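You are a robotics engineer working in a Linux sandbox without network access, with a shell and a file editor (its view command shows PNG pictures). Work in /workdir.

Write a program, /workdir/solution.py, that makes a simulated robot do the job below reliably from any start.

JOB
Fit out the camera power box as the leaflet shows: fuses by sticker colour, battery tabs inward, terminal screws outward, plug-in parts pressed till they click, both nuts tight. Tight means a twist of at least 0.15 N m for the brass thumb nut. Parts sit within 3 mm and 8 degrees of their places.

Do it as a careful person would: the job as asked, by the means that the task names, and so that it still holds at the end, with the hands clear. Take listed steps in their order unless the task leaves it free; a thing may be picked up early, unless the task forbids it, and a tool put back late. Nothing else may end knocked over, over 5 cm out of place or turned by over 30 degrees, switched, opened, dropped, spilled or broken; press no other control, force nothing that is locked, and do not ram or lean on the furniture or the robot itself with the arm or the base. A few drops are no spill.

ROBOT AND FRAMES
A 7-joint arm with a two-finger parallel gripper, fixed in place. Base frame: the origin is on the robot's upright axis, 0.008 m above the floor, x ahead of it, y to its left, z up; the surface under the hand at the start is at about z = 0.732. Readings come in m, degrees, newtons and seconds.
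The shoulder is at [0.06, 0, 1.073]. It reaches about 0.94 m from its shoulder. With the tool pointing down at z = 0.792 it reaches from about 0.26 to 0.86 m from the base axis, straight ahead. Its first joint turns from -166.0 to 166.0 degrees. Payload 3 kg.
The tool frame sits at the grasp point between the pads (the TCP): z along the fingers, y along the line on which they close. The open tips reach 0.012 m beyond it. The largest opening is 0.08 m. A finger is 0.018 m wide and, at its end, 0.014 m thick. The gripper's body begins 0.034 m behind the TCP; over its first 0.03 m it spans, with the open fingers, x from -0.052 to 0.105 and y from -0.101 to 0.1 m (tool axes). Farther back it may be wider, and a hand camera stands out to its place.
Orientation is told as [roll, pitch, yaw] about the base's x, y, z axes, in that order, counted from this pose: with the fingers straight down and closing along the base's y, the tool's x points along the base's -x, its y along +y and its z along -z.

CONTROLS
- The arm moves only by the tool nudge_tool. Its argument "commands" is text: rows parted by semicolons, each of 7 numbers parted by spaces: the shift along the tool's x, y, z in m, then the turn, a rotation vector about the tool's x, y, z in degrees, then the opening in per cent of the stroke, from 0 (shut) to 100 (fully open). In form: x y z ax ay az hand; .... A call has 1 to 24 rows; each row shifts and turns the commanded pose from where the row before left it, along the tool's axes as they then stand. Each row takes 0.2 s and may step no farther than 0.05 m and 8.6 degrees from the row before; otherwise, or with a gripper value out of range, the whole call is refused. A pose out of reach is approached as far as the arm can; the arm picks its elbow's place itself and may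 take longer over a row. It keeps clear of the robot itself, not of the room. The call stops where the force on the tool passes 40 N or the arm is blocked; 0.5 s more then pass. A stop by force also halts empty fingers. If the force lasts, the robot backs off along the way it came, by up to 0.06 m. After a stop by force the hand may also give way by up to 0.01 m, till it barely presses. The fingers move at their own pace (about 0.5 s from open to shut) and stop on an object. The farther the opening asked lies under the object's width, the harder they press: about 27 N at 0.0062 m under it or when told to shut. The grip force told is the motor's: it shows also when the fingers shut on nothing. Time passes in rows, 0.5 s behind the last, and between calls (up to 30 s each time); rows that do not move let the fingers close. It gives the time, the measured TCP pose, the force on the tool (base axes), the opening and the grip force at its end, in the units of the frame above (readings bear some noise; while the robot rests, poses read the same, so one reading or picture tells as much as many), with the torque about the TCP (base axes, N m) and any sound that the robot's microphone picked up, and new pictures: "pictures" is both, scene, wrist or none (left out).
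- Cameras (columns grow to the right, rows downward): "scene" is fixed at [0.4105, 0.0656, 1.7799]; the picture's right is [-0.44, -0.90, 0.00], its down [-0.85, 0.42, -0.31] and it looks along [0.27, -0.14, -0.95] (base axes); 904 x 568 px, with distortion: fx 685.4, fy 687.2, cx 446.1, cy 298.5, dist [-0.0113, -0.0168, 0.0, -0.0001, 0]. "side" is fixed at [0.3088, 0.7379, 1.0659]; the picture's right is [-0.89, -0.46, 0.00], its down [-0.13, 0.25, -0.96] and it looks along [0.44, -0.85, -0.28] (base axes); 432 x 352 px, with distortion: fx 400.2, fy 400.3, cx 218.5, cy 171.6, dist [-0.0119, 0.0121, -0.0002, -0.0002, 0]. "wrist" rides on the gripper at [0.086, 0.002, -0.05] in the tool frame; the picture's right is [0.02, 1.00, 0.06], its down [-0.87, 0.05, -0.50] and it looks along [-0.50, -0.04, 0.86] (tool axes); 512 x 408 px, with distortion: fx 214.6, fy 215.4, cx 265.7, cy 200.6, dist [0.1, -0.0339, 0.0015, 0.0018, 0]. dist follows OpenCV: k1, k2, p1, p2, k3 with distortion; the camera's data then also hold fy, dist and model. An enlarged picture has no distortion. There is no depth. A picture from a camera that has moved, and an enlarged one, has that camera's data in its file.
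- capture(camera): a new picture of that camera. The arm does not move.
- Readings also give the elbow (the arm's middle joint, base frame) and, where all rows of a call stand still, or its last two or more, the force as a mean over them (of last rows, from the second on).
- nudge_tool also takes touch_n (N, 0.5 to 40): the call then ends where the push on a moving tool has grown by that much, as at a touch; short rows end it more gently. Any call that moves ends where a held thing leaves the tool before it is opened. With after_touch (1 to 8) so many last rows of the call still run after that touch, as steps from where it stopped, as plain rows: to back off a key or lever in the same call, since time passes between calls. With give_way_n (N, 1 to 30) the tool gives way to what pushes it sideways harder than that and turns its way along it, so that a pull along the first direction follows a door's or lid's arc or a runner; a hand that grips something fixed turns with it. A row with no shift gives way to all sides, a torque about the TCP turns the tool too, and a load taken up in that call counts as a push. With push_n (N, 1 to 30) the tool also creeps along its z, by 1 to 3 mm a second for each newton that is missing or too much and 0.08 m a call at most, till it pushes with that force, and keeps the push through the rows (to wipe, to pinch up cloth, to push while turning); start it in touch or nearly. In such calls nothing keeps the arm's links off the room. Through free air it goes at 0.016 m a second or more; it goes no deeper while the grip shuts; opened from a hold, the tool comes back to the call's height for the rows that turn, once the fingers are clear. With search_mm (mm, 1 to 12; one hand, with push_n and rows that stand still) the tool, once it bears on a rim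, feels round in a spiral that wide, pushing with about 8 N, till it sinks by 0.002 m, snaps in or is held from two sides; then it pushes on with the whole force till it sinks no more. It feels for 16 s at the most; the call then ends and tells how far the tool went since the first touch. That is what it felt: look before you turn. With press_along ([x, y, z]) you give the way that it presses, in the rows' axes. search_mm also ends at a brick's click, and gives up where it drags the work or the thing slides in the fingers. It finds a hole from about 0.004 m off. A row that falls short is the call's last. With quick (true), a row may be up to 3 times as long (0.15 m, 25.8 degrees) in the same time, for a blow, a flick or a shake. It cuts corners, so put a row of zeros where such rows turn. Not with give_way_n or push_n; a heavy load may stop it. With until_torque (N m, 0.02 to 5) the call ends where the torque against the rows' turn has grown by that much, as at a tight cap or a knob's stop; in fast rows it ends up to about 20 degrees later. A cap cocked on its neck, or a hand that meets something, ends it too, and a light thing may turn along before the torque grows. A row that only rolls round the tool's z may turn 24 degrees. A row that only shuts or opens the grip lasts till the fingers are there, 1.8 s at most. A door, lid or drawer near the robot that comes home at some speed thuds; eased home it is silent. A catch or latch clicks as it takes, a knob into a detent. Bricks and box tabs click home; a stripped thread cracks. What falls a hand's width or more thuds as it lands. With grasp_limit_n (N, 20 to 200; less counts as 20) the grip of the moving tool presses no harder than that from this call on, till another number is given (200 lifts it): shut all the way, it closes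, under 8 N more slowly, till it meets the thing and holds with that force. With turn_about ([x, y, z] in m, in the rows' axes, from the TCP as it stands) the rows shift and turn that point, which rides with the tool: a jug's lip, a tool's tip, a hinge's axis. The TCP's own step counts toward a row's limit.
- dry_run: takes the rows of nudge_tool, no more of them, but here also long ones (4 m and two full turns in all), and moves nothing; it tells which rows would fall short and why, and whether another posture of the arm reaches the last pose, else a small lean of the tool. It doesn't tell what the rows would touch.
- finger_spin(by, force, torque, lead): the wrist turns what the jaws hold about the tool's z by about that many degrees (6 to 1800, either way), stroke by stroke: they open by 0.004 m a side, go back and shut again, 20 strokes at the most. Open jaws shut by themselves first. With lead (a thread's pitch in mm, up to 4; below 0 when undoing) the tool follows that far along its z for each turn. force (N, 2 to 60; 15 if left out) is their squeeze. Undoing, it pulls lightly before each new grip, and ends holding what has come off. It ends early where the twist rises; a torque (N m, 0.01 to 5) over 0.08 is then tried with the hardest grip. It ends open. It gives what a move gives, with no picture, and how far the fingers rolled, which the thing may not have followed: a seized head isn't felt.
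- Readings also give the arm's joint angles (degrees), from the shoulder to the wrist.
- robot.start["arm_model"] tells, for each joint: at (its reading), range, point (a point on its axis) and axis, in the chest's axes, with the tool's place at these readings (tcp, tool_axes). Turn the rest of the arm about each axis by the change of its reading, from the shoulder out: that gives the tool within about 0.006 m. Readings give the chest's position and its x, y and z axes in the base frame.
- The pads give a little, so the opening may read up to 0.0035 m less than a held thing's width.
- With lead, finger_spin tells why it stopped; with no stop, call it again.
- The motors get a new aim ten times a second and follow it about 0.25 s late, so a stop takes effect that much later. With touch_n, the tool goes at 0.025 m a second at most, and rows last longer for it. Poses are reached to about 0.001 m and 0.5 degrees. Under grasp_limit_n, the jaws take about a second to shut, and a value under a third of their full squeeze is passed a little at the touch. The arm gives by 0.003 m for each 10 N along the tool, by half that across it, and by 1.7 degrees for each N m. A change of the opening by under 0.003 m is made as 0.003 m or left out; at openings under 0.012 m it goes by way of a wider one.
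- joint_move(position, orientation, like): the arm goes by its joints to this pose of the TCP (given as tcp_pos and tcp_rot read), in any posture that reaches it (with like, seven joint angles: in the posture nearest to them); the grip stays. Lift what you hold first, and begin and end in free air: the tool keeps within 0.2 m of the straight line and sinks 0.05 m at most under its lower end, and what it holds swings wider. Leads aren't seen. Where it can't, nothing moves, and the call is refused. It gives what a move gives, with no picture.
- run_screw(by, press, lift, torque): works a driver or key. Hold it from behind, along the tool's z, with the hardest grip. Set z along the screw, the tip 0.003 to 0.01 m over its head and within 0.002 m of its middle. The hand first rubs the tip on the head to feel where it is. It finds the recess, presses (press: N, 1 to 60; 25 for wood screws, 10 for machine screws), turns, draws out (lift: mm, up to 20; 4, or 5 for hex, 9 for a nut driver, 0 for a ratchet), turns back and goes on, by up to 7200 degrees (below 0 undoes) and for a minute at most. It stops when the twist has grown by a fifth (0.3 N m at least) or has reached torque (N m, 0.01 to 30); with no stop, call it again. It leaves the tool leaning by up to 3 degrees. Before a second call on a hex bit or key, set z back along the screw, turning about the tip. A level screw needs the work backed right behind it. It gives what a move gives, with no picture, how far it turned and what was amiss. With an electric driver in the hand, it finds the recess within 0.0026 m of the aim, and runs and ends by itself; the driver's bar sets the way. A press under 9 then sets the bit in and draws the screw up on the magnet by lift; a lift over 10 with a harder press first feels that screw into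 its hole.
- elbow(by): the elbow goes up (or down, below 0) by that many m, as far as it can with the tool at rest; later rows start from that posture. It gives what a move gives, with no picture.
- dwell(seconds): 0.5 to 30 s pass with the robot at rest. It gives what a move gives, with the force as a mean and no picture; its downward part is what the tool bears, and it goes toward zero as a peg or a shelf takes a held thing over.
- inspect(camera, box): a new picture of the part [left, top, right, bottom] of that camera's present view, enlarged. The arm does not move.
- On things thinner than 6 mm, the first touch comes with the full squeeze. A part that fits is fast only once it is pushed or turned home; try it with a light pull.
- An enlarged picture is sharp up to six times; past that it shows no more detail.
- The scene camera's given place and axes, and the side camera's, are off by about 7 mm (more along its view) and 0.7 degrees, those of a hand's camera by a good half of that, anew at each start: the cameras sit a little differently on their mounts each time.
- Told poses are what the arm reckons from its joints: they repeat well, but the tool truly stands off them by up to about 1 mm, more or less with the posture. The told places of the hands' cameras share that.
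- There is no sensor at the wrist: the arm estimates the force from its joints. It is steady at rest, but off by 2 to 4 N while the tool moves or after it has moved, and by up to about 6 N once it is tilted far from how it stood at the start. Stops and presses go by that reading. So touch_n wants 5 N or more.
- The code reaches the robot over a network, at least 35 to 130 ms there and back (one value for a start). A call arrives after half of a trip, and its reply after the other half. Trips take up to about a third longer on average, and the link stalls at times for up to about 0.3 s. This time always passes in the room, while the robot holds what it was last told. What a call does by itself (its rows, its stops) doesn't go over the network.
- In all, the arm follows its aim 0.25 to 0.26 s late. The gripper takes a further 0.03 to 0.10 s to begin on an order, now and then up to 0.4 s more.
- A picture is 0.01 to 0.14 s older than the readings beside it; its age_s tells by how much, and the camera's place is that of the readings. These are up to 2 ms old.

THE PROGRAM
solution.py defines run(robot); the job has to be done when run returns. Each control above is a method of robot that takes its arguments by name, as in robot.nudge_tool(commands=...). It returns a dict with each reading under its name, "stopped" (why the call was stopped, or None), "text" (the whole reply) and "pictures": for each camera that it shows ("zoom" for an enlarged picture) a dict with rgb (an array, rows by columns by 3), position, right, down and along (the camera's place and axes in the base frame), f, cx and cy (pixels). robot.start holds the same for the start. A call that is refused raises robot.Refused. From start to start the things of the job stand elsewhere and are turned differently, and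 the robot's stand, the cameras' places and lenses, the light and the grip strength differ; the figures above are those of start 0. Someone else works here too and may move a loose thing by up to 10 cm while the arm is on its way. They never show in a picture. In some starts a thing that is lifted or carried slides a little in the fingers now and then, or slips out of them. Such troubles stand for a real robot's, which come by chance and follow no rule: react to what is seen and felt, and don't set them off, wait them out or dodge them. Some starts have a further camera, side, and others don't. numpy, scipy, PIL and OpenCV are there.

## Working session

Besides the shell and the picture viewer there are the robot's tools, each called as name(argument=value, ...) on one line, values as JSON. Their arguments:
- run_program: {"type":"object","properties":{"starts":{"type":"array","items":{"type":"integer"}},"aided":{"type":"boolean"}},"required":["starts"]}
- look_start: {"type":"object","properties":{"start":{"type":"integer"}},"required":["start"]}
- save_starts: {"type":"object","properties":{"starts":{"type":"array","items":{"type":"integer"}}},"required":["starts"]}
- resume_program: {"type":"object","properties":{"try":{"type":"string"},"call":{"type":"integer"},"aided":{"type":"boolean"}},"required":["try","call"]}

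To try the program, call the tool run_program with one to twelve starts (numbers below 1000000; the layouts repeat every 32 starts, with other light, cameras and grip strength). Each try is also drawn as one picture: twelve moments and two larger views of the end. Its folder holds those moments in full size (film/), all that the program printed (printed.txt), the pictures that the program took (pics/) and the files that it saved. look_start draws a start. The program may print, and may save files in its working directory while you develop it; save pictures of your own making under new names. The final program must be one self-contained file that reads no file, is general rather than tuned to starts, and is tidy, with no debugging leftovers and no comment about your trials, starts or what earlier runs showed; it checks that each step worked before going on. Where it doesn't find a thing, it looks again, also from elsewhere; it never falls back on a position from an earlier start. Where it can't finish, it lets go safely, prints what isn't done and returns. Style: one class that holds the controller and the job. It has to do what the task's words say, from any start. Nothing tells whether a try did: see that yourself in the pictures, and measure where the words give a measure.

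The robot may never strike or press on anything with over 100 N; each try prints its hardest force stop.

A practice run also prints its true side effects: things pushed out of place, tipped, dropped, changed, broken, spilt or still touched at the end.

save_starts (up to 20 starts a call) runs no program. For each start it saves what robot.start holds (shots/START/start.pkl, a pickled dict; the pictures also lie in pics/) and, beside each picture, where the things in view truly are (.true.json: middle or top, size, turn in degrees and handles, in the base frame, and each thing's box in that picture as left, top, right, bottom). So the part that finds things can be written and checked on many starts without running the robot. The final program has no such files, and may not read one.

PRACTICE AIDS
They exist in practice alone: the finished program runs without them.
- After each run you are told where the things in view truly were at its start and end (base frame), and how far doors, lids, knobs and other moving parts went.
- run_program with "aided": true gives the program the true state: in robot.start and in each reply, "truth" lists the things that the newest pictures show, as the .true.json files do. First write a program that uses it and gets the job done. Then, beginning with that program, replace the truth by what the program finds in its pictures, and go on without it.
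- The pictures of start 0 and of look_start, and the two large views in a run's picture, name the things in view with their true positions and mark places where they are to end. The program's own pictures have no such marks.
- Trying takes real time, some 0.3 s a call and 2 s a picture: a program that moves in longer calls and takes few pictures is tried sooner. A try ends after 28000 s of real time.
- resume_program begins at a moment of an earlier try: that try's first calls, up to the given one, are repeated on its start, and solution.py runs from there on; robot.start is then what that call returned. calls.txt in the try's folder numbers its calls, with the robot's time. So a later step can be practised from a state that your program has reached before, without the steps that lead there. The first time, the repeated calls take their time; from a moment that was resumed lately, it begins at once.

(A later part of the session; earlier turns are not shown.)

```bash
cd /workdir && cat s/60_handle.py s/80_job.py s/99_tail.py
```

```text
    # -------------------------------------------------------------------------- handling

    def lose_hold(self):
        name, self.held = self.held.kind.name, None
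        raise RuntimeError(f'the {name} slipped out of the fingers')

    def pick(self, part, move):
        closing = move.tool[:3, 1]
        upward = unit(Z - closing * closing[2])
        depth = corners(part.blocks)[:, 2].max() - corners(moved(move.tool, hand_blocks(move.opening)[:2]))[:, 2].min()
        self.rise()
        self.opening = move.opening
        self.line_up(shifted(move.tool, upward * (depth + 3)), 0.08 * (move.opening - move.width))
        if all(self.creep(move.tool) > 1.5 for _ in range(2)):
            self.mishaps.append(move.tool)
            raise RuntimeError(f'the fingers did not get round the {part.kind.name}')
        short = (inv(self.tool) @ move.tool)[:3, 3] * (1, 0, 1)
        self.set_fingers(0, gently=move.askew)
        width = np.ptp(part.kind.hull @ move.hold[1, :3])
        if self.gap < 2 or not move.askew and abs(self.gap + 1 - width) > 2.5:
            self.mishaps.append(move.tool)
            raise RuntimeError(f'the fingers did not take the {part.kind.name}')
        self.forget(part)
        self.held = Record(kind=part.kind, frame=shifted(move.hold, short))
        self.move(shifted(self.aim, 6 * Z), 3)
        if move.askew:
            self.move(shifted(self.aim, 10 * Z), 5)
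            self.set_fingers(0)

    def drag(self, part, move):
        """Slide the part along under the finger tips; returns it as it is seen afterwards."""
        self.rise()
        self.opening = move.opening
        self.line_up(shifted(move.tool, 3 * Z), 0.5)
        path = [self.aim] * 3
        for corner in shifted(move.path, Z * (self.aim - move.tool)[2, 3]):
            path += list(between(path[-1], corner, 4.5, 5.1))
        self.follow(path, push_n=5)
        self.forget(part)
        dragged = self.note(part.kind, self.tool @ move.hold)
        self.move(shifted(self.aim, 8 * Z), 4)
        dragged = self.look_again(dragged)
        change = inv(part.frame) @ dragged.frame @ part.kind.alike
        if norm(change[0, :3, 3]) < 2 and norm(rotvec(change)).min() < 10:
            self.mishaps.append(move.tool)
            raise RuntimeError(f'the {part.kind.name} did not follow the fingers')
        return dragged

    def let_go(self, opening):
        """Open the fingers where they are and draw them up; returns the part as it should now lie."""
        part, self.held = self.note(self.held.kind, self.tool @ self.held.frame), None
        self.set_fingers(max(opening, self.gap + 3.2))
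        self.rise()
        return part

    def feel_in(self, place, entry, touch):
        """Lower the part into an opening, trying round about till it goes in; returns whether it did."""
        target = place @ inv(self.held.frame)
        for x, y in TRIALS:
            trial = shifted(target, levelled(place)[:3, :3] @ (x, y, 0))
            if (x, y) == (0, 0):
                self.line_up(shifted(trial, Z * (entry + 3)))
            else:
                self.run_path([shifted(self.aim, 2 * Z), shifted(trial, Z * (entry + 2))])
            self.creep(shifted(trial, -0.8 * Z), 1.5, touch)
            if self.tool[2, 3] - target[2, 3] < np.clip(entry - 4, 1.8, 8):
                return True
        return False

    def press(self, force, travel):
        """Push straight down, giving way to the sides, till a click; returns whether there was one."""
        self.sounds, rest, lowest = '', self.force, self.tool[2, 3] - travel
        self.creep(shifted(self.aim, -travel * Z), 2, 6)
        for _ in range(20):
            push = self.force - rest
            if 'snap' in self.sounds or push[2] > force or self.tool[2, 3] < lowest:
                break
            sideways = 0.08 * (push - push.clip(-1.5, 1.5)) * (1, 1, 0)
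            if self.follow(between(self.aim, shifted(self.aim, sideways - Z * np.clip((force - push[2]) / 5, 1, 2.5)), 1.3)):
                break
        self.follow(between(self.aim, shifted(self.tool, -0.5 * Z), 4))
        return 'snap' in self.sounds

    def plug_in(self, step, place):
        """Feel for the socket and push the part in; returns whether it went in."""
        target = place @ inv(self.held.frame)
        for reach in (3, 5):
            self.line_up(shifted(target, Z * (step.entry + 7)))
            self.sounds = ''
            self.creep(target, 2, 6)
            if 'snap' not in self.sounds:
                self.follow([self.aim] * 4, push_n=28, search_mm=reach, press_along=(-self.aim[2, :3]).tolist())
            step.clicked, offset = 'snap' in self.sounds, (self.tool - target)[:3, 3]
            if step.clicked or offset[2] < step.entry - 2 and norm(offset[:2]) < 2:
                return True
        return False

    def stand_over(self, part, point, opening):
        """Bring the empty fingers straight down to a point over the part, turned so that the hand has room."""
        tools = np.array([pose(point, tool_axes(bearing(point - SHOULDER) + yaw)) for yaw in (45, 0, 90, -45)])
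        room = clearance(moved(shifted(tools, -10 * Z), hand_blocks(opening)[2:]), self.obstacles([part])).min(1)
        self.rise()
        self.opening = opening
        self.line_up(tools[np.argmax(room + 100 * reachable(tools))], 0.4)

    def press_home(self, step, part):
        """Press on a part that stands in its socket with the shut fingers."""
        self.stand_over(part, apply(step.seat, Z * (step.kind.half[2] + step.entry + 15)), 1.0)
        step.clicked = self.press(33, step.entry + 5)

    def spin(self, turn, squeeze=60, torque=NUT_TORQUE):
        """Turn the nut between the fingers, then unwind the wrist; returns whether the nut has become tight."""
        reply = self.read(self.robot.finger_spin(by=turn, force=squeeze, torque=torque, lead=1.0))
        self.aim, self.opening = self.tool.copy(), self.gap
        self.follow([self.aim @ pose(axes=rot(-Z * back)) for back in np.arange(8, self.joints[6] - 50, 8)])
        return 'torque asked' in reply['text']

    def start_nut(self, step, place):
        """Set the nut on its stud and run it down, but not so far that it tips the strap."""
        if not self.feel_in(shifted(place, 6 * Z), step.entry - 6, 6):
            return False
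        self.held = None
        for _ in range(2):
            self.spin(900, 15)
        return True

    def tighten(self, step, part):
        """Turn the nut till it resists with the torque, and give it a last firm twist."""
        self.stand_over(part, part.frame[:3, 3] + 6 * Z, 32.0)
        step.tight = any(self.spin(700) for _ in range(4))
        self.spin(70, torque=1.5 * NUT_TORQUE)

    # -------------------------------------------------------------------------- the job

    def list_steps(self):
        """The leaflet's steps in order, each with its part's seat and how far above that the way in begins."""
        def step(kind, x, y, bottom, rim, clicks=False, yaw=0):
            seat = self.box @ pose(np.array([x, y, bottom]) * self.scale - Z * kind.hull[:, 2].min(), rot(Z * yaw))
            return Record(kind=kind, seat=seat, entry=(rim - bottom) * self.scale, clicks=clicks, clicked=False,
                          tight=False, done=False)

        def plugs(kinds, bottom, clicks=True, yaw=0):
            return [step(kind, x, y, bottom, rim, clicks, yaw) for kind, (x, y, _, _, rim) in zip(kinds, SOCKETS[kinds[0].shape])]

        kinds = self.kinds
        return [plugs([kinds['supply']], FLOOR), plugs([kinds['battery']], FLOOR, False),
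                [step(kinds['strap'], *np.mean(STUDS, 0), 41.3, STUD_TOP)],
                [step(kinds['nut'], x, y, 49.4, STUD_TOP) for x, y in STUDS], plugs([kinds['relay']], 0),
                plugs(self.stickers, 3.1, yaw=90), plugs([kinds['terminal']] * 6, 0.9)]

    @staticmethod
    def in_seat(part, step, up=2.2, lean=6.5):
        errors = inv(step.seat) @ part.frame @ part.kind.alike
        turned = angle(errors[0, :3, 2], Z) if part.kind.shape == 'nut' else norm(rotvec(errors)).min()
        return part.kind is step.kind and norm(errors[0, :2, 3]) < 2.4 and -2.2 < errors[0, 2, 3] < up and turned < lean

    def check_seat(self, step, part):
        """Judge a part at its seat, after sending it home if it stands short of that; returns it as last seen."""
        if self.in_seat(part, step, step.entry, 12):
            if step.clicks and not step.clicked:
                self.press_home(step, part)
                part = self.look_again(part)
            elif step.kind.shape == 'nut' and not self.in_seat(part, step):
                self.tighten(step, part)
        if not self.in_seat(part, step):
            part = self.look_again(part, (1, 2))
        step.done = part.fitted = self.in_seat(part, step) and step.clicked == step.clicks
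        return part

    def install(self, step, move):
        """Bring the held part into its seat and check it there."""
        if step.clicks:
            entered = self.plug_in(step, move.place)
        elif step.kind.shape == 'nut':
            entered = self.start_nut(step, move.place)
        else:
            entered = self.feel_in(move.place, step.entry, 9)
        if not entered:
            raise RuntimeError(f'the {step.kind.name} did not go in')
        part = self.let_go(move.release) if self.held else self.note(step.kind, step.seat)
        return self.check_seat(step, self.look_again(part))

    def carry_out(self, part, move, step=None):
        """Make a planned move; returns the part as it is seen afterwards."""
        if move.goal == 'drag':
            return self.drag(part, move)
        self.pick(part, move)
        if move.goal == 'seat':
            return self.install(step, move)
        if move.goal == 'table':
            self.travel(move.place @ inv(self.held.frame))
            self.creep(shifted(move.place @ inv(self.held.frame), -0.7 * Z))
        elif not self.feel_in(move.place, 6, 6):
            raise RuntimeError('the fuse did not go into the holder')
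        placed = self.let_go(move.release)
        placed.set_out = part.set_out + 1 if step else 0
        return self.look_again(placed)

    def helps(self, part, move):
        return move is not None and (move.goal != 'table' or not part.set_out or
                                     self.turns_needed(part.kind, move.place) < self.turns_needed(part.kind, part.frame))

    def make_way(self, part, step, depth=2):
        """Park one of the loose parts that hinder this one; returns whether that was possible."""
        others = self.loose_parts([part])
        move = self.plan(part, step, others)
        if move is None or step and not self.helps(part, move):
            return False
        tools = np.array([move.tool, move.place @ inv(move.hold)])
        bodies = join([*moved(tools, hand_blocks(move.opening)), moved(move.place, part.kind.blocks)])
        for other in others:
            if clearance(bodies, other.blocks).min() < 3:
                other = self.look_again(other)
                aside = self.plan(other)
                if aside:
                    self.carry_out(other, aside)
                if aside or depth and self.make_way(other, None, depth - 1):
                    return True
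        return False

    def advance(self, steps):
        """Take the part that is nearest to being fitted, and move it on for as long as that helps."""
        for step, part in itertools.product(steps, self.loose_parts()):
            if not step.done and self.in_seat(part, step, step.entry, 12) and self.check_seat(step, part).fitted:
                return
        waiting = {step.kind.name: step for step in reversed(steps) if not step.done}
        parts = sorted((part for part in self.loose_parts() if part.kind.name in waiting),
                       key=lambda part: (self.turns_needed(part.kind, part.frame), -part.set_out))
        part = next((part for part in parts if self.helps(part, self.plan(part, waiting[part.kind.name]))), None)
        if part:
            part, step = self.look_again(part), waiting[part.kind.name]
            for _ in range(4):
                move = None if step.done else self.plan(part, step)
                if not self.helps(part, move):
                    break
                part = self.carry_out(part, move, step)
        elif not any(self.make_way(part, waiting[part.kind.name]) for part in parts):
            for part in parts:
                part.set_out = 0
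            self.mishaps = []
            raise RuntimeError(f'no way was found to take the {" or the ".join(waiting)}')

    def put_aside(self):
        """Lay what the hand still holds on the table."""
        part = Record(kind=self.held.kind, frame=self.tool @ self.held.frame)
        spot = self.free_spots(part, False)[0]
        lean = heading(self.tool)[0]
        axes = rot(-lean) @ self.tool[:3, :3]
        bodies = moved(pose(axes=axes), join([hand_blocks(self.gap), moved(self.held.frame, part.kind.blocks)]))
        target = pose(spot - Z * corners(bodies)[:, 2].min(), axes)
        self.travel(target)
        self.creep(shifted(target, -Z))
        self.let_go(self.gap + 16)

    def clear_hand(self):
        """Get the hand empty and clear of things."""
        if self.held:
            self.put_aside()
        if self.opening < self.gap - 1:
            self.set_fingers(self.gap + 4)
        self.rise()
        self.opening = 80.0

    def persist(self, action, finished, tries):
        """Repeat an action till it is finished, taking stock anew after each failure; returns whether it was."""
        for _ in range(tries):
            if finished():
                break
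            try:
                if self.unsure:
                    place = self.tool[:3, 3]
                    self.clear_hand()
                    if self.steps:
                        self.search(place)
                        self.unsure = False
                action()
            except (RuntimeError, self.robot.Refused) as trouble:
                print(f'Trying again: {trouble}')
                self.unsure = True
        return finished()

    def tighten_nuts(self, steps):
        """Tighten the nuts in turn, since each one tips the strap under the other."""
        for step in (steps[1], steps[0], steps[1]):
            self.tighten(step, next(part for part in self.parts if self.in_seat(part, step)))

    def fit_out(self):
        """Take the leaflet's steps in order, up to one that cannot be done."""
        for steps in self.groups:
            if not self.persist(lambda: self.advance(steps), lambda: all(step.done for step in steps), 8 + 5 * len(steps)):
                return
            if steps[0].kind.shape == 'nut':
                if not self.persist(lambda: self.tighten_nuts(steps), lambda: all(step.tight for step in steps), 3):
                    return

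    def withdraw(self):
        for action in (self.clear_hand, self.clear_hand, lambda: self.travel(self.home)):
            try:
                action()
            except (RuntimeError, self.robot.Refused) as trouble:
                print(f'While withdrawing: {trouble}')

    def run(self):
        if self.persist(self.measure_box, lambda: bool(self.stickers), 3):
            self.groups = self.list_steps()
            self.steps = sum(self.groups, [])
            self.fit_out()
            left = [step.kind.name for step in self.steps if not step.done]
            left += ['tightening a nut' for step in self.steps if step.kind.shape == 'nut' and not step.tight]
        else:
            left = ['the whole job, as the box could not be made out']
        self.unsure = False
        self.withdraw()
        print(f'Not done: {", ".join(left)}.' if left else 'The power box is fitted out.')

def run(robot):
    PowerBoxFitter(robot).run()
```

```bash
cd /workdir && cat s/20_box.py s/30_parts.py s/40_search.py
```

```text
    # -------------------------------------------------------------------------- the box

    def in_box(self, x, y, z):
        return apply(self.box, np.stack(np.broadcast_arrays(x, y, z), -1) * self.scale)

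    def on_site(self, blocks):
        return moved(self.box, scaled(blocks, self.scale))

    @staticmethod
    def board_in(view, height):
        red, green, blue = cv2.split(cv2.GaussianBlur(view.rgb.astype(np.float32), (0, 0), 1))
        mask = ((blue > 1.6 * red + 10) & (blue > 1.15 * green)).astype(np.uint8)
        mask = cv2.morphologyEx(mask, cv2.MORPH_CLOSE, np.ones((5, 5), np.uint8))
        found = [b for b in blobs(view, mask, height) if 5000 < b.area < 45000 and norm(b.centre[:2]) < 900]
        return max(found, key=lambda b: b.area, default=None)

    def stickers_in(self, view, height):
        mask = np.any([self.colour_mask(view, colour) for colour in ('amber', 'red', 'purple')], 0)
        return [b.centre for b in blobs(view, mask, height) if b.whole and 150 < b.area < 520 and b.sides[1] < 33]

    def note_cast(self, view):
        """Take the light's colour cast from the mat, which is the greenest large thing round the box."""
        logs = np.log(cv2.blur(view.rgb, (5, 5))[::4, ::4].reshape(-1, 3) + 8.0)
        greenest = np.argsort(logs @ (1, -2, 1))
        mat = np.median(logs[greenest[len(logs) // 20:len(logs) // 4]], 0)
        self.cast = (mat - mat[1] - MAT_COLOUR).astype(np.float32)

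    def sticker_row(self, view, board):
        """The two ends of the row of stickers on the board, or None."""
        found = np.array([s for s in self.stickers_in(view, board.centre[2])
                          if cv2.pointPolygonTest(board.hull, (s[0], s[1]), True) > 15])
        for first, last in itertools.combinations(found, 2):
            if np.sum(norm(np.linspace(first, last, 6)[:, None] - found).min(1) < 4) >= 5:
                return sorted((first, last), key=lambda end: -norm(end - board.centre))
        return None

    def find_box(self):
        """Sweep the table for the blue board and take the box's rough pose from the six stickers on it."""
        height = 760.0
        ahead = float(np.clip(bearing(self.tool[:3, 3] - SHOULDER), -30, 45))
        for turn in (0, 35, -35, 70, -70, 15, -15):
            point = SHOULDER * X + rot(Z * (ahead + turn)) @ X * 560 + Z * height
            self.travel(self.viewpoint(point, 340, tool_axes(ahead + turn), forward=28))
            board = self.board_in(self.photograph(point, 900), height)
            for tilt in (0, -12, 10) if board else ():
                self.travel(self.viewpoint(board.centre, 290, tool_axes(bearing(board.centre - SHOULDER), tilt), 0, 28))
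                view = self.photograph(board.centre, 430)
                board = self.board_in(view, height) or board
                self.note_cast(view)
                ends = self.sticker_row(view, board)
                if ends and board.whole:
                    self.box = pose(np.mean(ends, 0), rot(Z * bearing(ends[1] - ends[0])))
                    return view
        raise RuntimeError('the box was not found')

    def adjust(self, sightings):
        """Fit the box's pose, its scale and the camera's seat to (view, box points, pixels, normals)."""
        def errors(values):
            self.box, self.scale = pose(values[:3], rot(Z * values[3])), values[4] / 100
            self.mount_error = pose(values[5:8], rot(values[8:]))
            found = [(values[4:] - (97, 0, 0, 0, 0, 0, 0)) / (6, 8, 8, 10, 0.8, 0.8, 0.8)]
            for view, points, pixels, normals in sightings:
                view.eye = view.told @ self.mount_error
                found.append(np.sum((project(view, self.in_box(*points.T)) - pixels) * normals, -1))
            return np.concatenate(found)

        guess = np.r_[self.box[:3, 3], bearing(self.box[:3, 0]), self.scale * 100,
                      self.mount_error[:3, 3], rotvec(self.mount_error)]
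        left = errors(least_squares(errors, guess, loss='soft_l1', f_scale=0.5).x)
        self.fixtures, self.keep_out = self.on_site(fixture_blocks()), self.on_site(keep_out_blocks())
        return np.median(np.abs(left))

    def sticker_sightings(self, view):
        centres = self.in_box(COLUMNS, 0, 0)
        for sticker in self.stickers_in(view, self.box[2, 3]):
            column = np.argmin(norm(centres - sticker))
            if norm(centres[column] - sticker) < 15:
                yield view, np.array([X * COLUMNS[column]] * 2), project(view, sticker), np.eye(2)

    def measure_box(self):
        """Look at the board from all round, to place the box and to learn how the camera sits on the hand."""
        views = [self.find_box()]
        sightings = list(self.sticker_sightings(views[0]))
        self.adjust(sightings)
        for yaw, tilt, roll, distance, sideways, forward in (
                (-80, 0, 0, 200, 22, 12), (-40, -10, 0, 320, -22, 38), (0, 0, -15, 230, 20, 38), (0, 25, 0, 160, 0, 20),
                (0, 0, 15, 230, -20, 4), (45, 0, 0, 320, 22, 4), (90, 0, 0, 180, -22, 25), (170, 0, 0, 200, 0, 10),
                (170, 30, 0, 280, 15, 35)):
            point, axes = self.in_box(20, 0, 0), tool_axes(bearing(self.box[:3, 3] - SHOULDER) + yaw, tilt, roll)
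            target = self.viewpoint(point, distance, axes, sideways, forward)
            if reachable(target) and self.headroom(shifted(target, -20 * Z)) > 11:
                self.travel(target)
                views.append(self.photograph(point, 320))
                sightings += self.sticker_sightings(views[-1])
                self.adjust(sightings)
        outlines = [(x, 0, *STICKER, 0) for x in COLUMNS] + SOCKETS['terminal'] + SOCKETS['battery'] + [(*BOARD, -0.4)]
        edges = np.concatenate([outline_edges(rectangle(*shape), z, 4 if shape[2] < 30 else 9) for *shape, z in outlines])
        for tolerance in (5, 4, 3, 2.5, 2.5):
            sightings = []
            for view in views:
                match = match_edges(view, self.box[None], edges * [[self.scale], [1], [1], [1]])
                good = (match.weight[0] > 0) & (match.distance[0] < tolerance)
                good &= ~hidden(self.in_box(*edges[:, 0].T) + 0.8 * Z, view.eye[:3, 3], join([self.fixtures, view.fingers]))
                sightings.append((view, edges[good, 0], match.target[0, good], match.normal[0, good]))
            error = self.adjust(sightings)
        if error > 0.6:
            raise RuntimeError('the pictures of the box do not agree')
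        self.kinds = kit(self.scale)
        self.read_colours(views[0])

    def read_colours(self, view):
        """Take the light's colour cast from the mat in front of the box, then read the stickers."""
        pixels = project(view, self.in_box(np.linspace(-100, 170, 60), np.array([[-75], [-85], [-95]]), MAT))
        mat = np.log(np.median(sample(view.rgb, pixels), (0, 1)) + 8)
        self.cast = (mat - mat[1] - MAT_COLOUR).astype(np.float32)
        vars(view).pop('masks', None)
        fuses = [kind for kind in self.kinds.values() if kind.shape == 'fuse']
        self.stickers = []
        for x in COLUMNS:
            pixels = project(view, self.in_box(x + np.linspace(-10, 10, 11), np.linspace(-5, 5, 7)[:, None], 0))
            self.stickers.append(max(fuses, key=lambda kind: sample(self.colour_mask(view, kind.colour), pixels).sum()))

    # -------------------------------------------------------------------------- seeing the parts

    def colour_mask(self, view, colour):
        if not hasattr(view, 'masks'):
            logs = np.log(cv2.GaussianBlur(view.rgb.astype(np.float32), (0, 0), 1) + 8) - self.cast
            red, blue, light = logs[..., 0] - logs[..., 1], logs[..., 2] - logs[..., 1], logs.mean(-1)
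            around = cv2.morphologyEx(light, cv2.MORPH_CLOSE, np.ones((17, 17), np.uint8))
            is_red = (red > 0.35 + 0.4 * np.abs(blue)) & (blue < 0.4 * red)
            is_green = (red + blue < -0.58) & (red < -0.3) & (blue < -0.18)
            is_blue, is_grey = (blue > 0.2) & (red < 0), (np.abs(red) < 0.2) & (np.abs(blue) < 0.25)
            view.masks = {
                'red': is_red, 'grey': is_grey, 'green': is_green, 'not green': ~is_green,
                'amber': (blue < -0.3) & (red > -0.1) & ~is_red,
                'purple': (blue > 0.25) & (red > 0.08) & (blue > 0.6 * red),
                'black': is_grey | (light < np.percentile(light[::4, ::4], 70) - 0.3),
                'by red': ndimage.maximum_filter(is_red, 23), 'by blue': ndimage.maximum_filter(is_blue, 23),
                'ink': light < around - 0.25,
            }
        return view.masks[colour]

    def unexplained(self, view, colour, margin=0.5, also=()):
        """Where the colour shows apart from the known parts and these further blocks."""
        known = [part.blocks for part in self.parts if part.kind.colour == colour or part.kind.shape == 'battery']
        mask = self.colour_mask(view, colour) & ~silhouette(view, join([*known, *also]), margin)
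        return cv2.morphologyEx(mask.astype(np.uint8), cv2.MORPH_OPEN, np.ones((3, 3)))

    def spots_seen(self, views, frame, spots, colour, covers):
        """For each spot that faces a camera, whether it has this colour."""
        seen = []
        for view in views:
            points, eye = apply(frame, spots[:, 0]), view.eye[:3, 3]
            pixels = project(view, points)
            shown = (angle(spots[:, 1] @ frame[:3, :3].T, eye - points) < 77) & in_picture(view, pixels)
            shown &= ~hidden(points, eye, join([covers, view.fingers]))
            seen += list(sample(self.colour_mask(view, colour), pixels[shown]))
        return np.array(seen, float)

    def rate(self, views, kind, frames, around):
        """How well each pose of the part agrees with the pictures in edges, colour and marks."""
        solid = kind.blocks.copy()
        solid[0, :2, 4] *= 0.72 if kind.shape == 'nut' else 1
        covers = [join([around, moved(frame, solid)]) for frame in frames]
        scores = edge_support(views, frames, kind.edges, covers)
        if kind.large:
            crosswise = kind.edges[np.abs(kind.edges[:, 1, 0]) < 0.9]
            scores = np.minimum(scores, 1.45 * edge_support(views, frames, crosswise, covers))
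        for i, frame in enumerate(frames):
            if scores[i] > 0.25:
                spots = kind.spots
                if kind.colour == 'grey' or kind.shape == 'nut':
                    spots = spots[spots[:, 1] @ frame[2, :3] > 0.55]
                coloured = self.spots_seen(views, frame, spots, kind.colour, covers[i])
                scores[i] *= min(1, 1.25 * (1 + coloured.sum()) / (1 + len(coloured)))
                marks = np.concatenate([[0.5]] + [self.spots_seen(views, frame, spot, colour, covers[i])
                                                  for colour, spot in kind.marks])
                scores[i] *= 0.75 + 0.5 * marks.mean()
            else:
                scores[i] = 0
        return scores * (0.7 if kind.shape in ('battery', 'supply') else 1)

    def guesses_by_colour(self, views, kind, point):
        """Poses of all attitudes where the part's colour lies thickest in every view."""
        steps = np.arange(-18, 19, 2.0)
        heights = np.arange(self.in_box(0, 0, TABLE)[2] + 2, point[2] + 35, 2)
        grid = np.stack(np.meshgrid(point[0] + steps, point[1] + steps, heights), -1).reshape(-1, 3)
        depth = 1
        for view in views:
            mask = self.unexplained(view, kind.colour)
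            cv2.fillPoly(mask, [c for c in cv2.findContours(mask, cv2.RETR_LIST, cv2.CHAIN_APPROX_SIMPLE)[0]
                                if cv2.contourArea(c) < 2500], 1)
            depth = depth * sample(cv2.distanceTransform(np.pad(mask[1:-1, 1:-1], 1), cv2.DIST_L2, 3), project(view, grid))
        places, least = [], max(4, 0.3 * depth.max())
        while len(places) < 4 and depth.max() > least:
            places.append(grid[depth.argmax()])
            depth[norm(grid - places[-1]) < 9] = 0
        faces = rot([(0, 0, 0)] if len(kind.turns) == 24 else [(0, 0, 0), (90, 0, 0), (0, 90, 0)])
        leans = rot([(0, 0, 0), (35, 0, 0), (-35, 0, 0), (0, 35, 0), (0, -35, 0)])
        yaws = spins(20)[:5 if len(kind.turns) == 24 else 10]
        axes = (yaws[:, None, None] @ leans[:, None] @ faces).reshape(-1, 3, 3)
        return pose(np.reshape(places, (-1, 1, 3)), axes).reshape(-1, 4, 4)

    def guesses_by_lines(self, views, kind):
        """Poses, upright or on its side, in which a straight line in a picture is a long top edge of the part."""
        guesses = []
        for view in views:
            lines = [cv2.createLineSegmentDetector().detect(channel)[0] for channel in cv2.split(view.rgb)[:2]]
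            lines = np.concatenate([np.zeros((0, 1, 4))] + [found for found in lines if found is not None])
            for level, roll in ((TABLE, 0), (MAT + 3, 0), (RIM - 10, 0), (MAT - 3, 90)):
                length, width, height = np.abs(rot(X * roll) @ kind.half)
                ends = on_level(view, lines.reshape(-1, 2, 2), self.in_box(0, 0, level)[2] + 2 * height)
                share = norm(ends[:, 1] - ends[:, 0]) / (2 * length)
                for start, end in ends[(share > 0.45) & (share < 1.15)]:
                    frame = pose((start + end) / 2, rot(Z * bearing(end - start)))
                    spare = length - norm(end - start) / 2
                    guesses += [frame @ pose((x, side * width, -height), rot(X * roll))
                                for side in (-1, 1) for x in ((-spare, spare) if spare > 4 else (0,))]
        guesses = np.reshape(guesses, (-1, 4, 4))
        inner = inner_points(kind, guesses)
        share = np.mean([sample(self.colour_mask(view, kind.colour), project(view, inner)) for view in views], (0, 2))
        guesses = guesses[share > 0.6]
        return guesses[np.abs(clearance(moved(guesses, kind.blocks), self.obstacles(), 15.0)[:, 0]) < 12]

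    @staticmethod
    def at_rest(kind, frames, around):
        """Whether the part would lie on something in these poses without sinking into it."""
        bodies, is_stud = moved(frames, kind.blocks), around[:, :2, 4].max(1) < 4
        sunk = -clearance(bodies, around[~is_stud]).min(1)
        return (clearance(bodies, around).min(1) < 1.8) & (sunk < (5 if kind.shape == 'nut' else 2))

    def locate(self, views, kind, point, hints=()):
        """The part's best pose near a point, and its score."""
        seats = [step.seat for step in self.steps if step.kind.shape == kind.shape and not step.done]
        seats += [place for place, merit in self.holder_places(kind) if not merit]
        hints = [*hints, *(seat for seat in seats if norm(seat[:3, 3] - point) < (100 if kind.large else 25))]
        guesses = self.guesses_by_lines(views, kind) if kind.large else self.guesses_by_colour(views, kind, point)
        if not len(guesses) + len(hints):
            return None, 0
        frames = refine(views, np.array([*guesses, *hints]), kind.core, (30, 20, 12))
        near = norm((frames[:, :3, 3] - point)[:, :2]) < (100 if kind.large else 22)
        frames = frames[np.argsort(-edge_support(views, frames, kind.core) * near)[:min(80, max(1, near.sum()))]]
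        frames = refine(views, frames, kind.core, (10, 6, 4))
        nudges = pose(np.vstack([np.zeros(3)] + [np.eye(3) * length for length in (-6, -3, -1.2, 1.2, 3, 6)]))
        for _ in range(2):
            frames = best_distinct(frames, edge_support(views, frames, kind.core), 4)
            frames = np.concatenate([frames, (levelled(frames)[:, None] @ nudges).reshape(-1, 4, 4), frames[0] @ nudges])
            frames = refine(views, frames, kind.core, (10, 6, 4, 3))
        frames = best_distinct(frames, edge_support(views, frames, kind.core), 4 if len(kind.turns) > 4 else 10)
        frames = np.array([*(frames[:, None] @ kind.turns).reshape(-1, 4, 4), *hints])
        frames = np.concatenate([refine(views, frames, kind.edges, (7, 4, 3)),
                                 refine(views, levelled(frames), kind.edges, (7, 4, 3), np.eye(6)[:, [0, 1, 2, 5]])])
        around = self.obstacles()
        frames = frames[self.at_rest(kind, frames, around)]
        if not len(frames):
            return None, 0
        around = around[clearance(around, moved(frames, kind.blocks[:1])[:, 0], 60.0) < 60]
        scores = self.rate(views, kind, frames, around)
        scores *= np.where(angle(upmost(frames), Z) < 0.2, 1, 0.88 if kind.large else 0.97)
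        return frames[scores.argmax()], scores.max()

    # -------------------------------------------------------------------------- keeping track of the parts

    def note(self, kind, frame):
        frame = min(frame @ kind.alike, key=lambda variant: round(angle(upmost(variant), Z)))
        self.parts.append(Record(kind=kind, frame=frame, blocks=moved(frame, kind.blocks), fitted=False, set_out=0))
        return self.parts[-1]

    def forget(self, part):
        self.parts = without(self.parts, [part])

    def missing(self):
        wanted = Counter(step.kind.name for step in self.steps) - Counter(part.kind.name for part in self.parts)
        return [self.kinds[name] for name in wanted]

    def study(self, point, kinds, attempt=0, hints=()):
        """Look closely at a place and note the part of one of these kinds that lies there, if any."""
        size = max(kind.half.max() for kind in kinds)
        distance, width = (165, 110) if size < 12.5 else (165, 140) if size < 30 else (200, 220)
        views = self.look_at(point, distance, width, attempt=attempt)
        fits = [(*self.locate(views, kind, point, hints), kind) for kind in kinds if views]
        frame, score, kind = max(fits, key=lambda fit: fit[1], default=(None, 0, None))
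        expected = score > 0 and any(norm((frame - hint)[:3, 3]) < 3 for hint in hints)
        return self.note(kind, frame) if score > (0.44 if expected or attempt > 1 else 0.5) else None

    def in_work_area(self, points):
        x, y, z = apply(inv(self.box), points).T / self.scale
        at_leaflet, in_bin = (y > 215) & (x > -200) & (x < 290), (x > 490) & (y > 10)
        return (np.abs(x) < 680) & (y > -400) & (y < 330) & (z < 100) & ~at_leaflet & ~in_bin

    def surface_behind(self, view, point):
        """Where the line of sight through a point comes to rest on something."""
        points = np.array([on_level(view, project(view, point), height)
                           for height in self.in_box(0, 0, np.arange(108, TABLE + 4, -4))[:, 2]])
        return points[max(0, np.sum(~hidden(points - 4 * Z, view.eye[:3, 3], self.obstacles())) - 1)]

    def outlines(self, view, kind, least):
        """The likeliest places of a large part in a wide picture; it stands out from the mat by its lack of colour."""
        frames = self.guesses_by_lines([view], kind)
        frames = frames[self.in_work_area(frames[:, :3, 3])]
        if not len(frames):
            return []
        frames = refine([view], frames, kind.core, (8, 5, 3, 2), np.eye(6)[:, [0, 1, 5]])
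        mat, box = (silhouette(view, self.on_site(b)) for b in (block(*MAT_AREA, MAT, MAT), block(*BOX_AREA, MAT, RIM)))
        share = sample(mat & ~box & self.colour_mask(view, 'grey'), project(view, inner_points(kind, frames))).mean(1)
        scores = edge_support([view], frames, kind.edges, tolerance=2.5) * (1 + 2 * np.minimum(share, 0.6))
        places = []
        while len(places) < 2 and scores.max() > least:
            places.append(frames[scores.argmax(), :3, 3])
            scores[norm(frames[:, :3, 3] - places[-1]) < 50] = 0
        return places

    def traces(self, view, attempt):
        """Places in a wide picture where missing parts may lie, each with the kinds that it may be."""
        large = [kind for kind in self.missing() if kind.large]
        for kind in large[::-1]:
            yield from ((point, large) for point in self.outlines(view, kind, 0.35 if attempt else 0.7))
        printed = {'green': [block(x, y, width, depth, 0, top) for x, y, width, depth, top in SOCKETS['terminal']]}
        for x, kind in zip(COLUMNS, self.stickers):
            printed.setdefault(kind.colour, []).append(block(x, 0, *STICKER, -1, 0))
        for colour in ('amber', 'green', 'purple', 'red'):
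            kinds = [kind for kind in self.missing() if kind.colour == colour]
            mask = self.unexplained(view, colour, 2, [self.on_site(join(printed.get(colour, [])))])
            for blob in blobs(view, mask, self.box[2, 3] - 8) if kinds else ():
                ends = [np.append((blob.centre[:2] + end) / 2, blob.centre[2]) for end in blob.hull]
                for point in [blob.centre] + (ends if blob.sides[1] > 50 else []):
                    point = self.surface_behind(view, point)
                    if 40 < blob.area < 4000 and self.in_work_area(point):
                        yield point, kinds

    def has_gone(self, view, part):
        """Whether a picture shows that the part is no longer where it was."""
        covers = self.obstacles()
        seen = self.spots_seen([view], part.frame, part.kind.spots, part.kind.colour, self.obstacles([part]))
        if len(seen) < 4 or not in_picture(view, project(view, corners(part.blocks))).all():
            return False
        return seen.mean() < 0.25 or part.kind.large and edge_support([view], part.frame[None], part.kind.edges, [covers]) < 0.3

    def search(self, near):
        """Sweep the work area, starting near a point, till all parts are accounted for."""
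        for attempt, spots in enumerate((SURVEY, SURVEY + OUTSKIRTS, SURVEY)):
            tried = []
            for spot in sorted((self.in_box(x, y, MAT) for x, y in spots), key=lambda spot: norm(spot - near)):
                if attempt and not self.missing():
                    return
                for view in self.look_at(spot, 320, 520, (0,), attempt):
                    for part in [part for part in self.loose_parts() if self.has_gone(view, part)]:
                        self.forget(part)
                        self.study(part.frame[:3, 3], [part.kind], 0, [part.frame])
                    while self.follow_trace(view, tried, attempt):
                        pass

    def follow_trace(self, view, tried, attempt):
        """Study the next place that the picture points to; returns whether there was one."""
        for point, kinds in self.traces(view, attempt):
            group, radius = ('large', 35) if kinds[0].large else (kinds[0].colour, 10)
            if not any(group == other and norm(point - place) < radius for place, other in tried):
                if not self.study(point, kinds, attempt):
                    tried.append((point, group))
                return True
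        return False

    def look_again(self, part, attempts=(0, 1)):
        """The part as it lies now."""
        self.forget(part)
        for attempt in attempts:
            found = self.study(part.frame[:3, 3], [part.kind], attempt, [part.frame])
            if found:
                found.set_out = part.set_out
                return found
        raise RuntimeError(f'the {part.kind.name} is no longer where it was')
```

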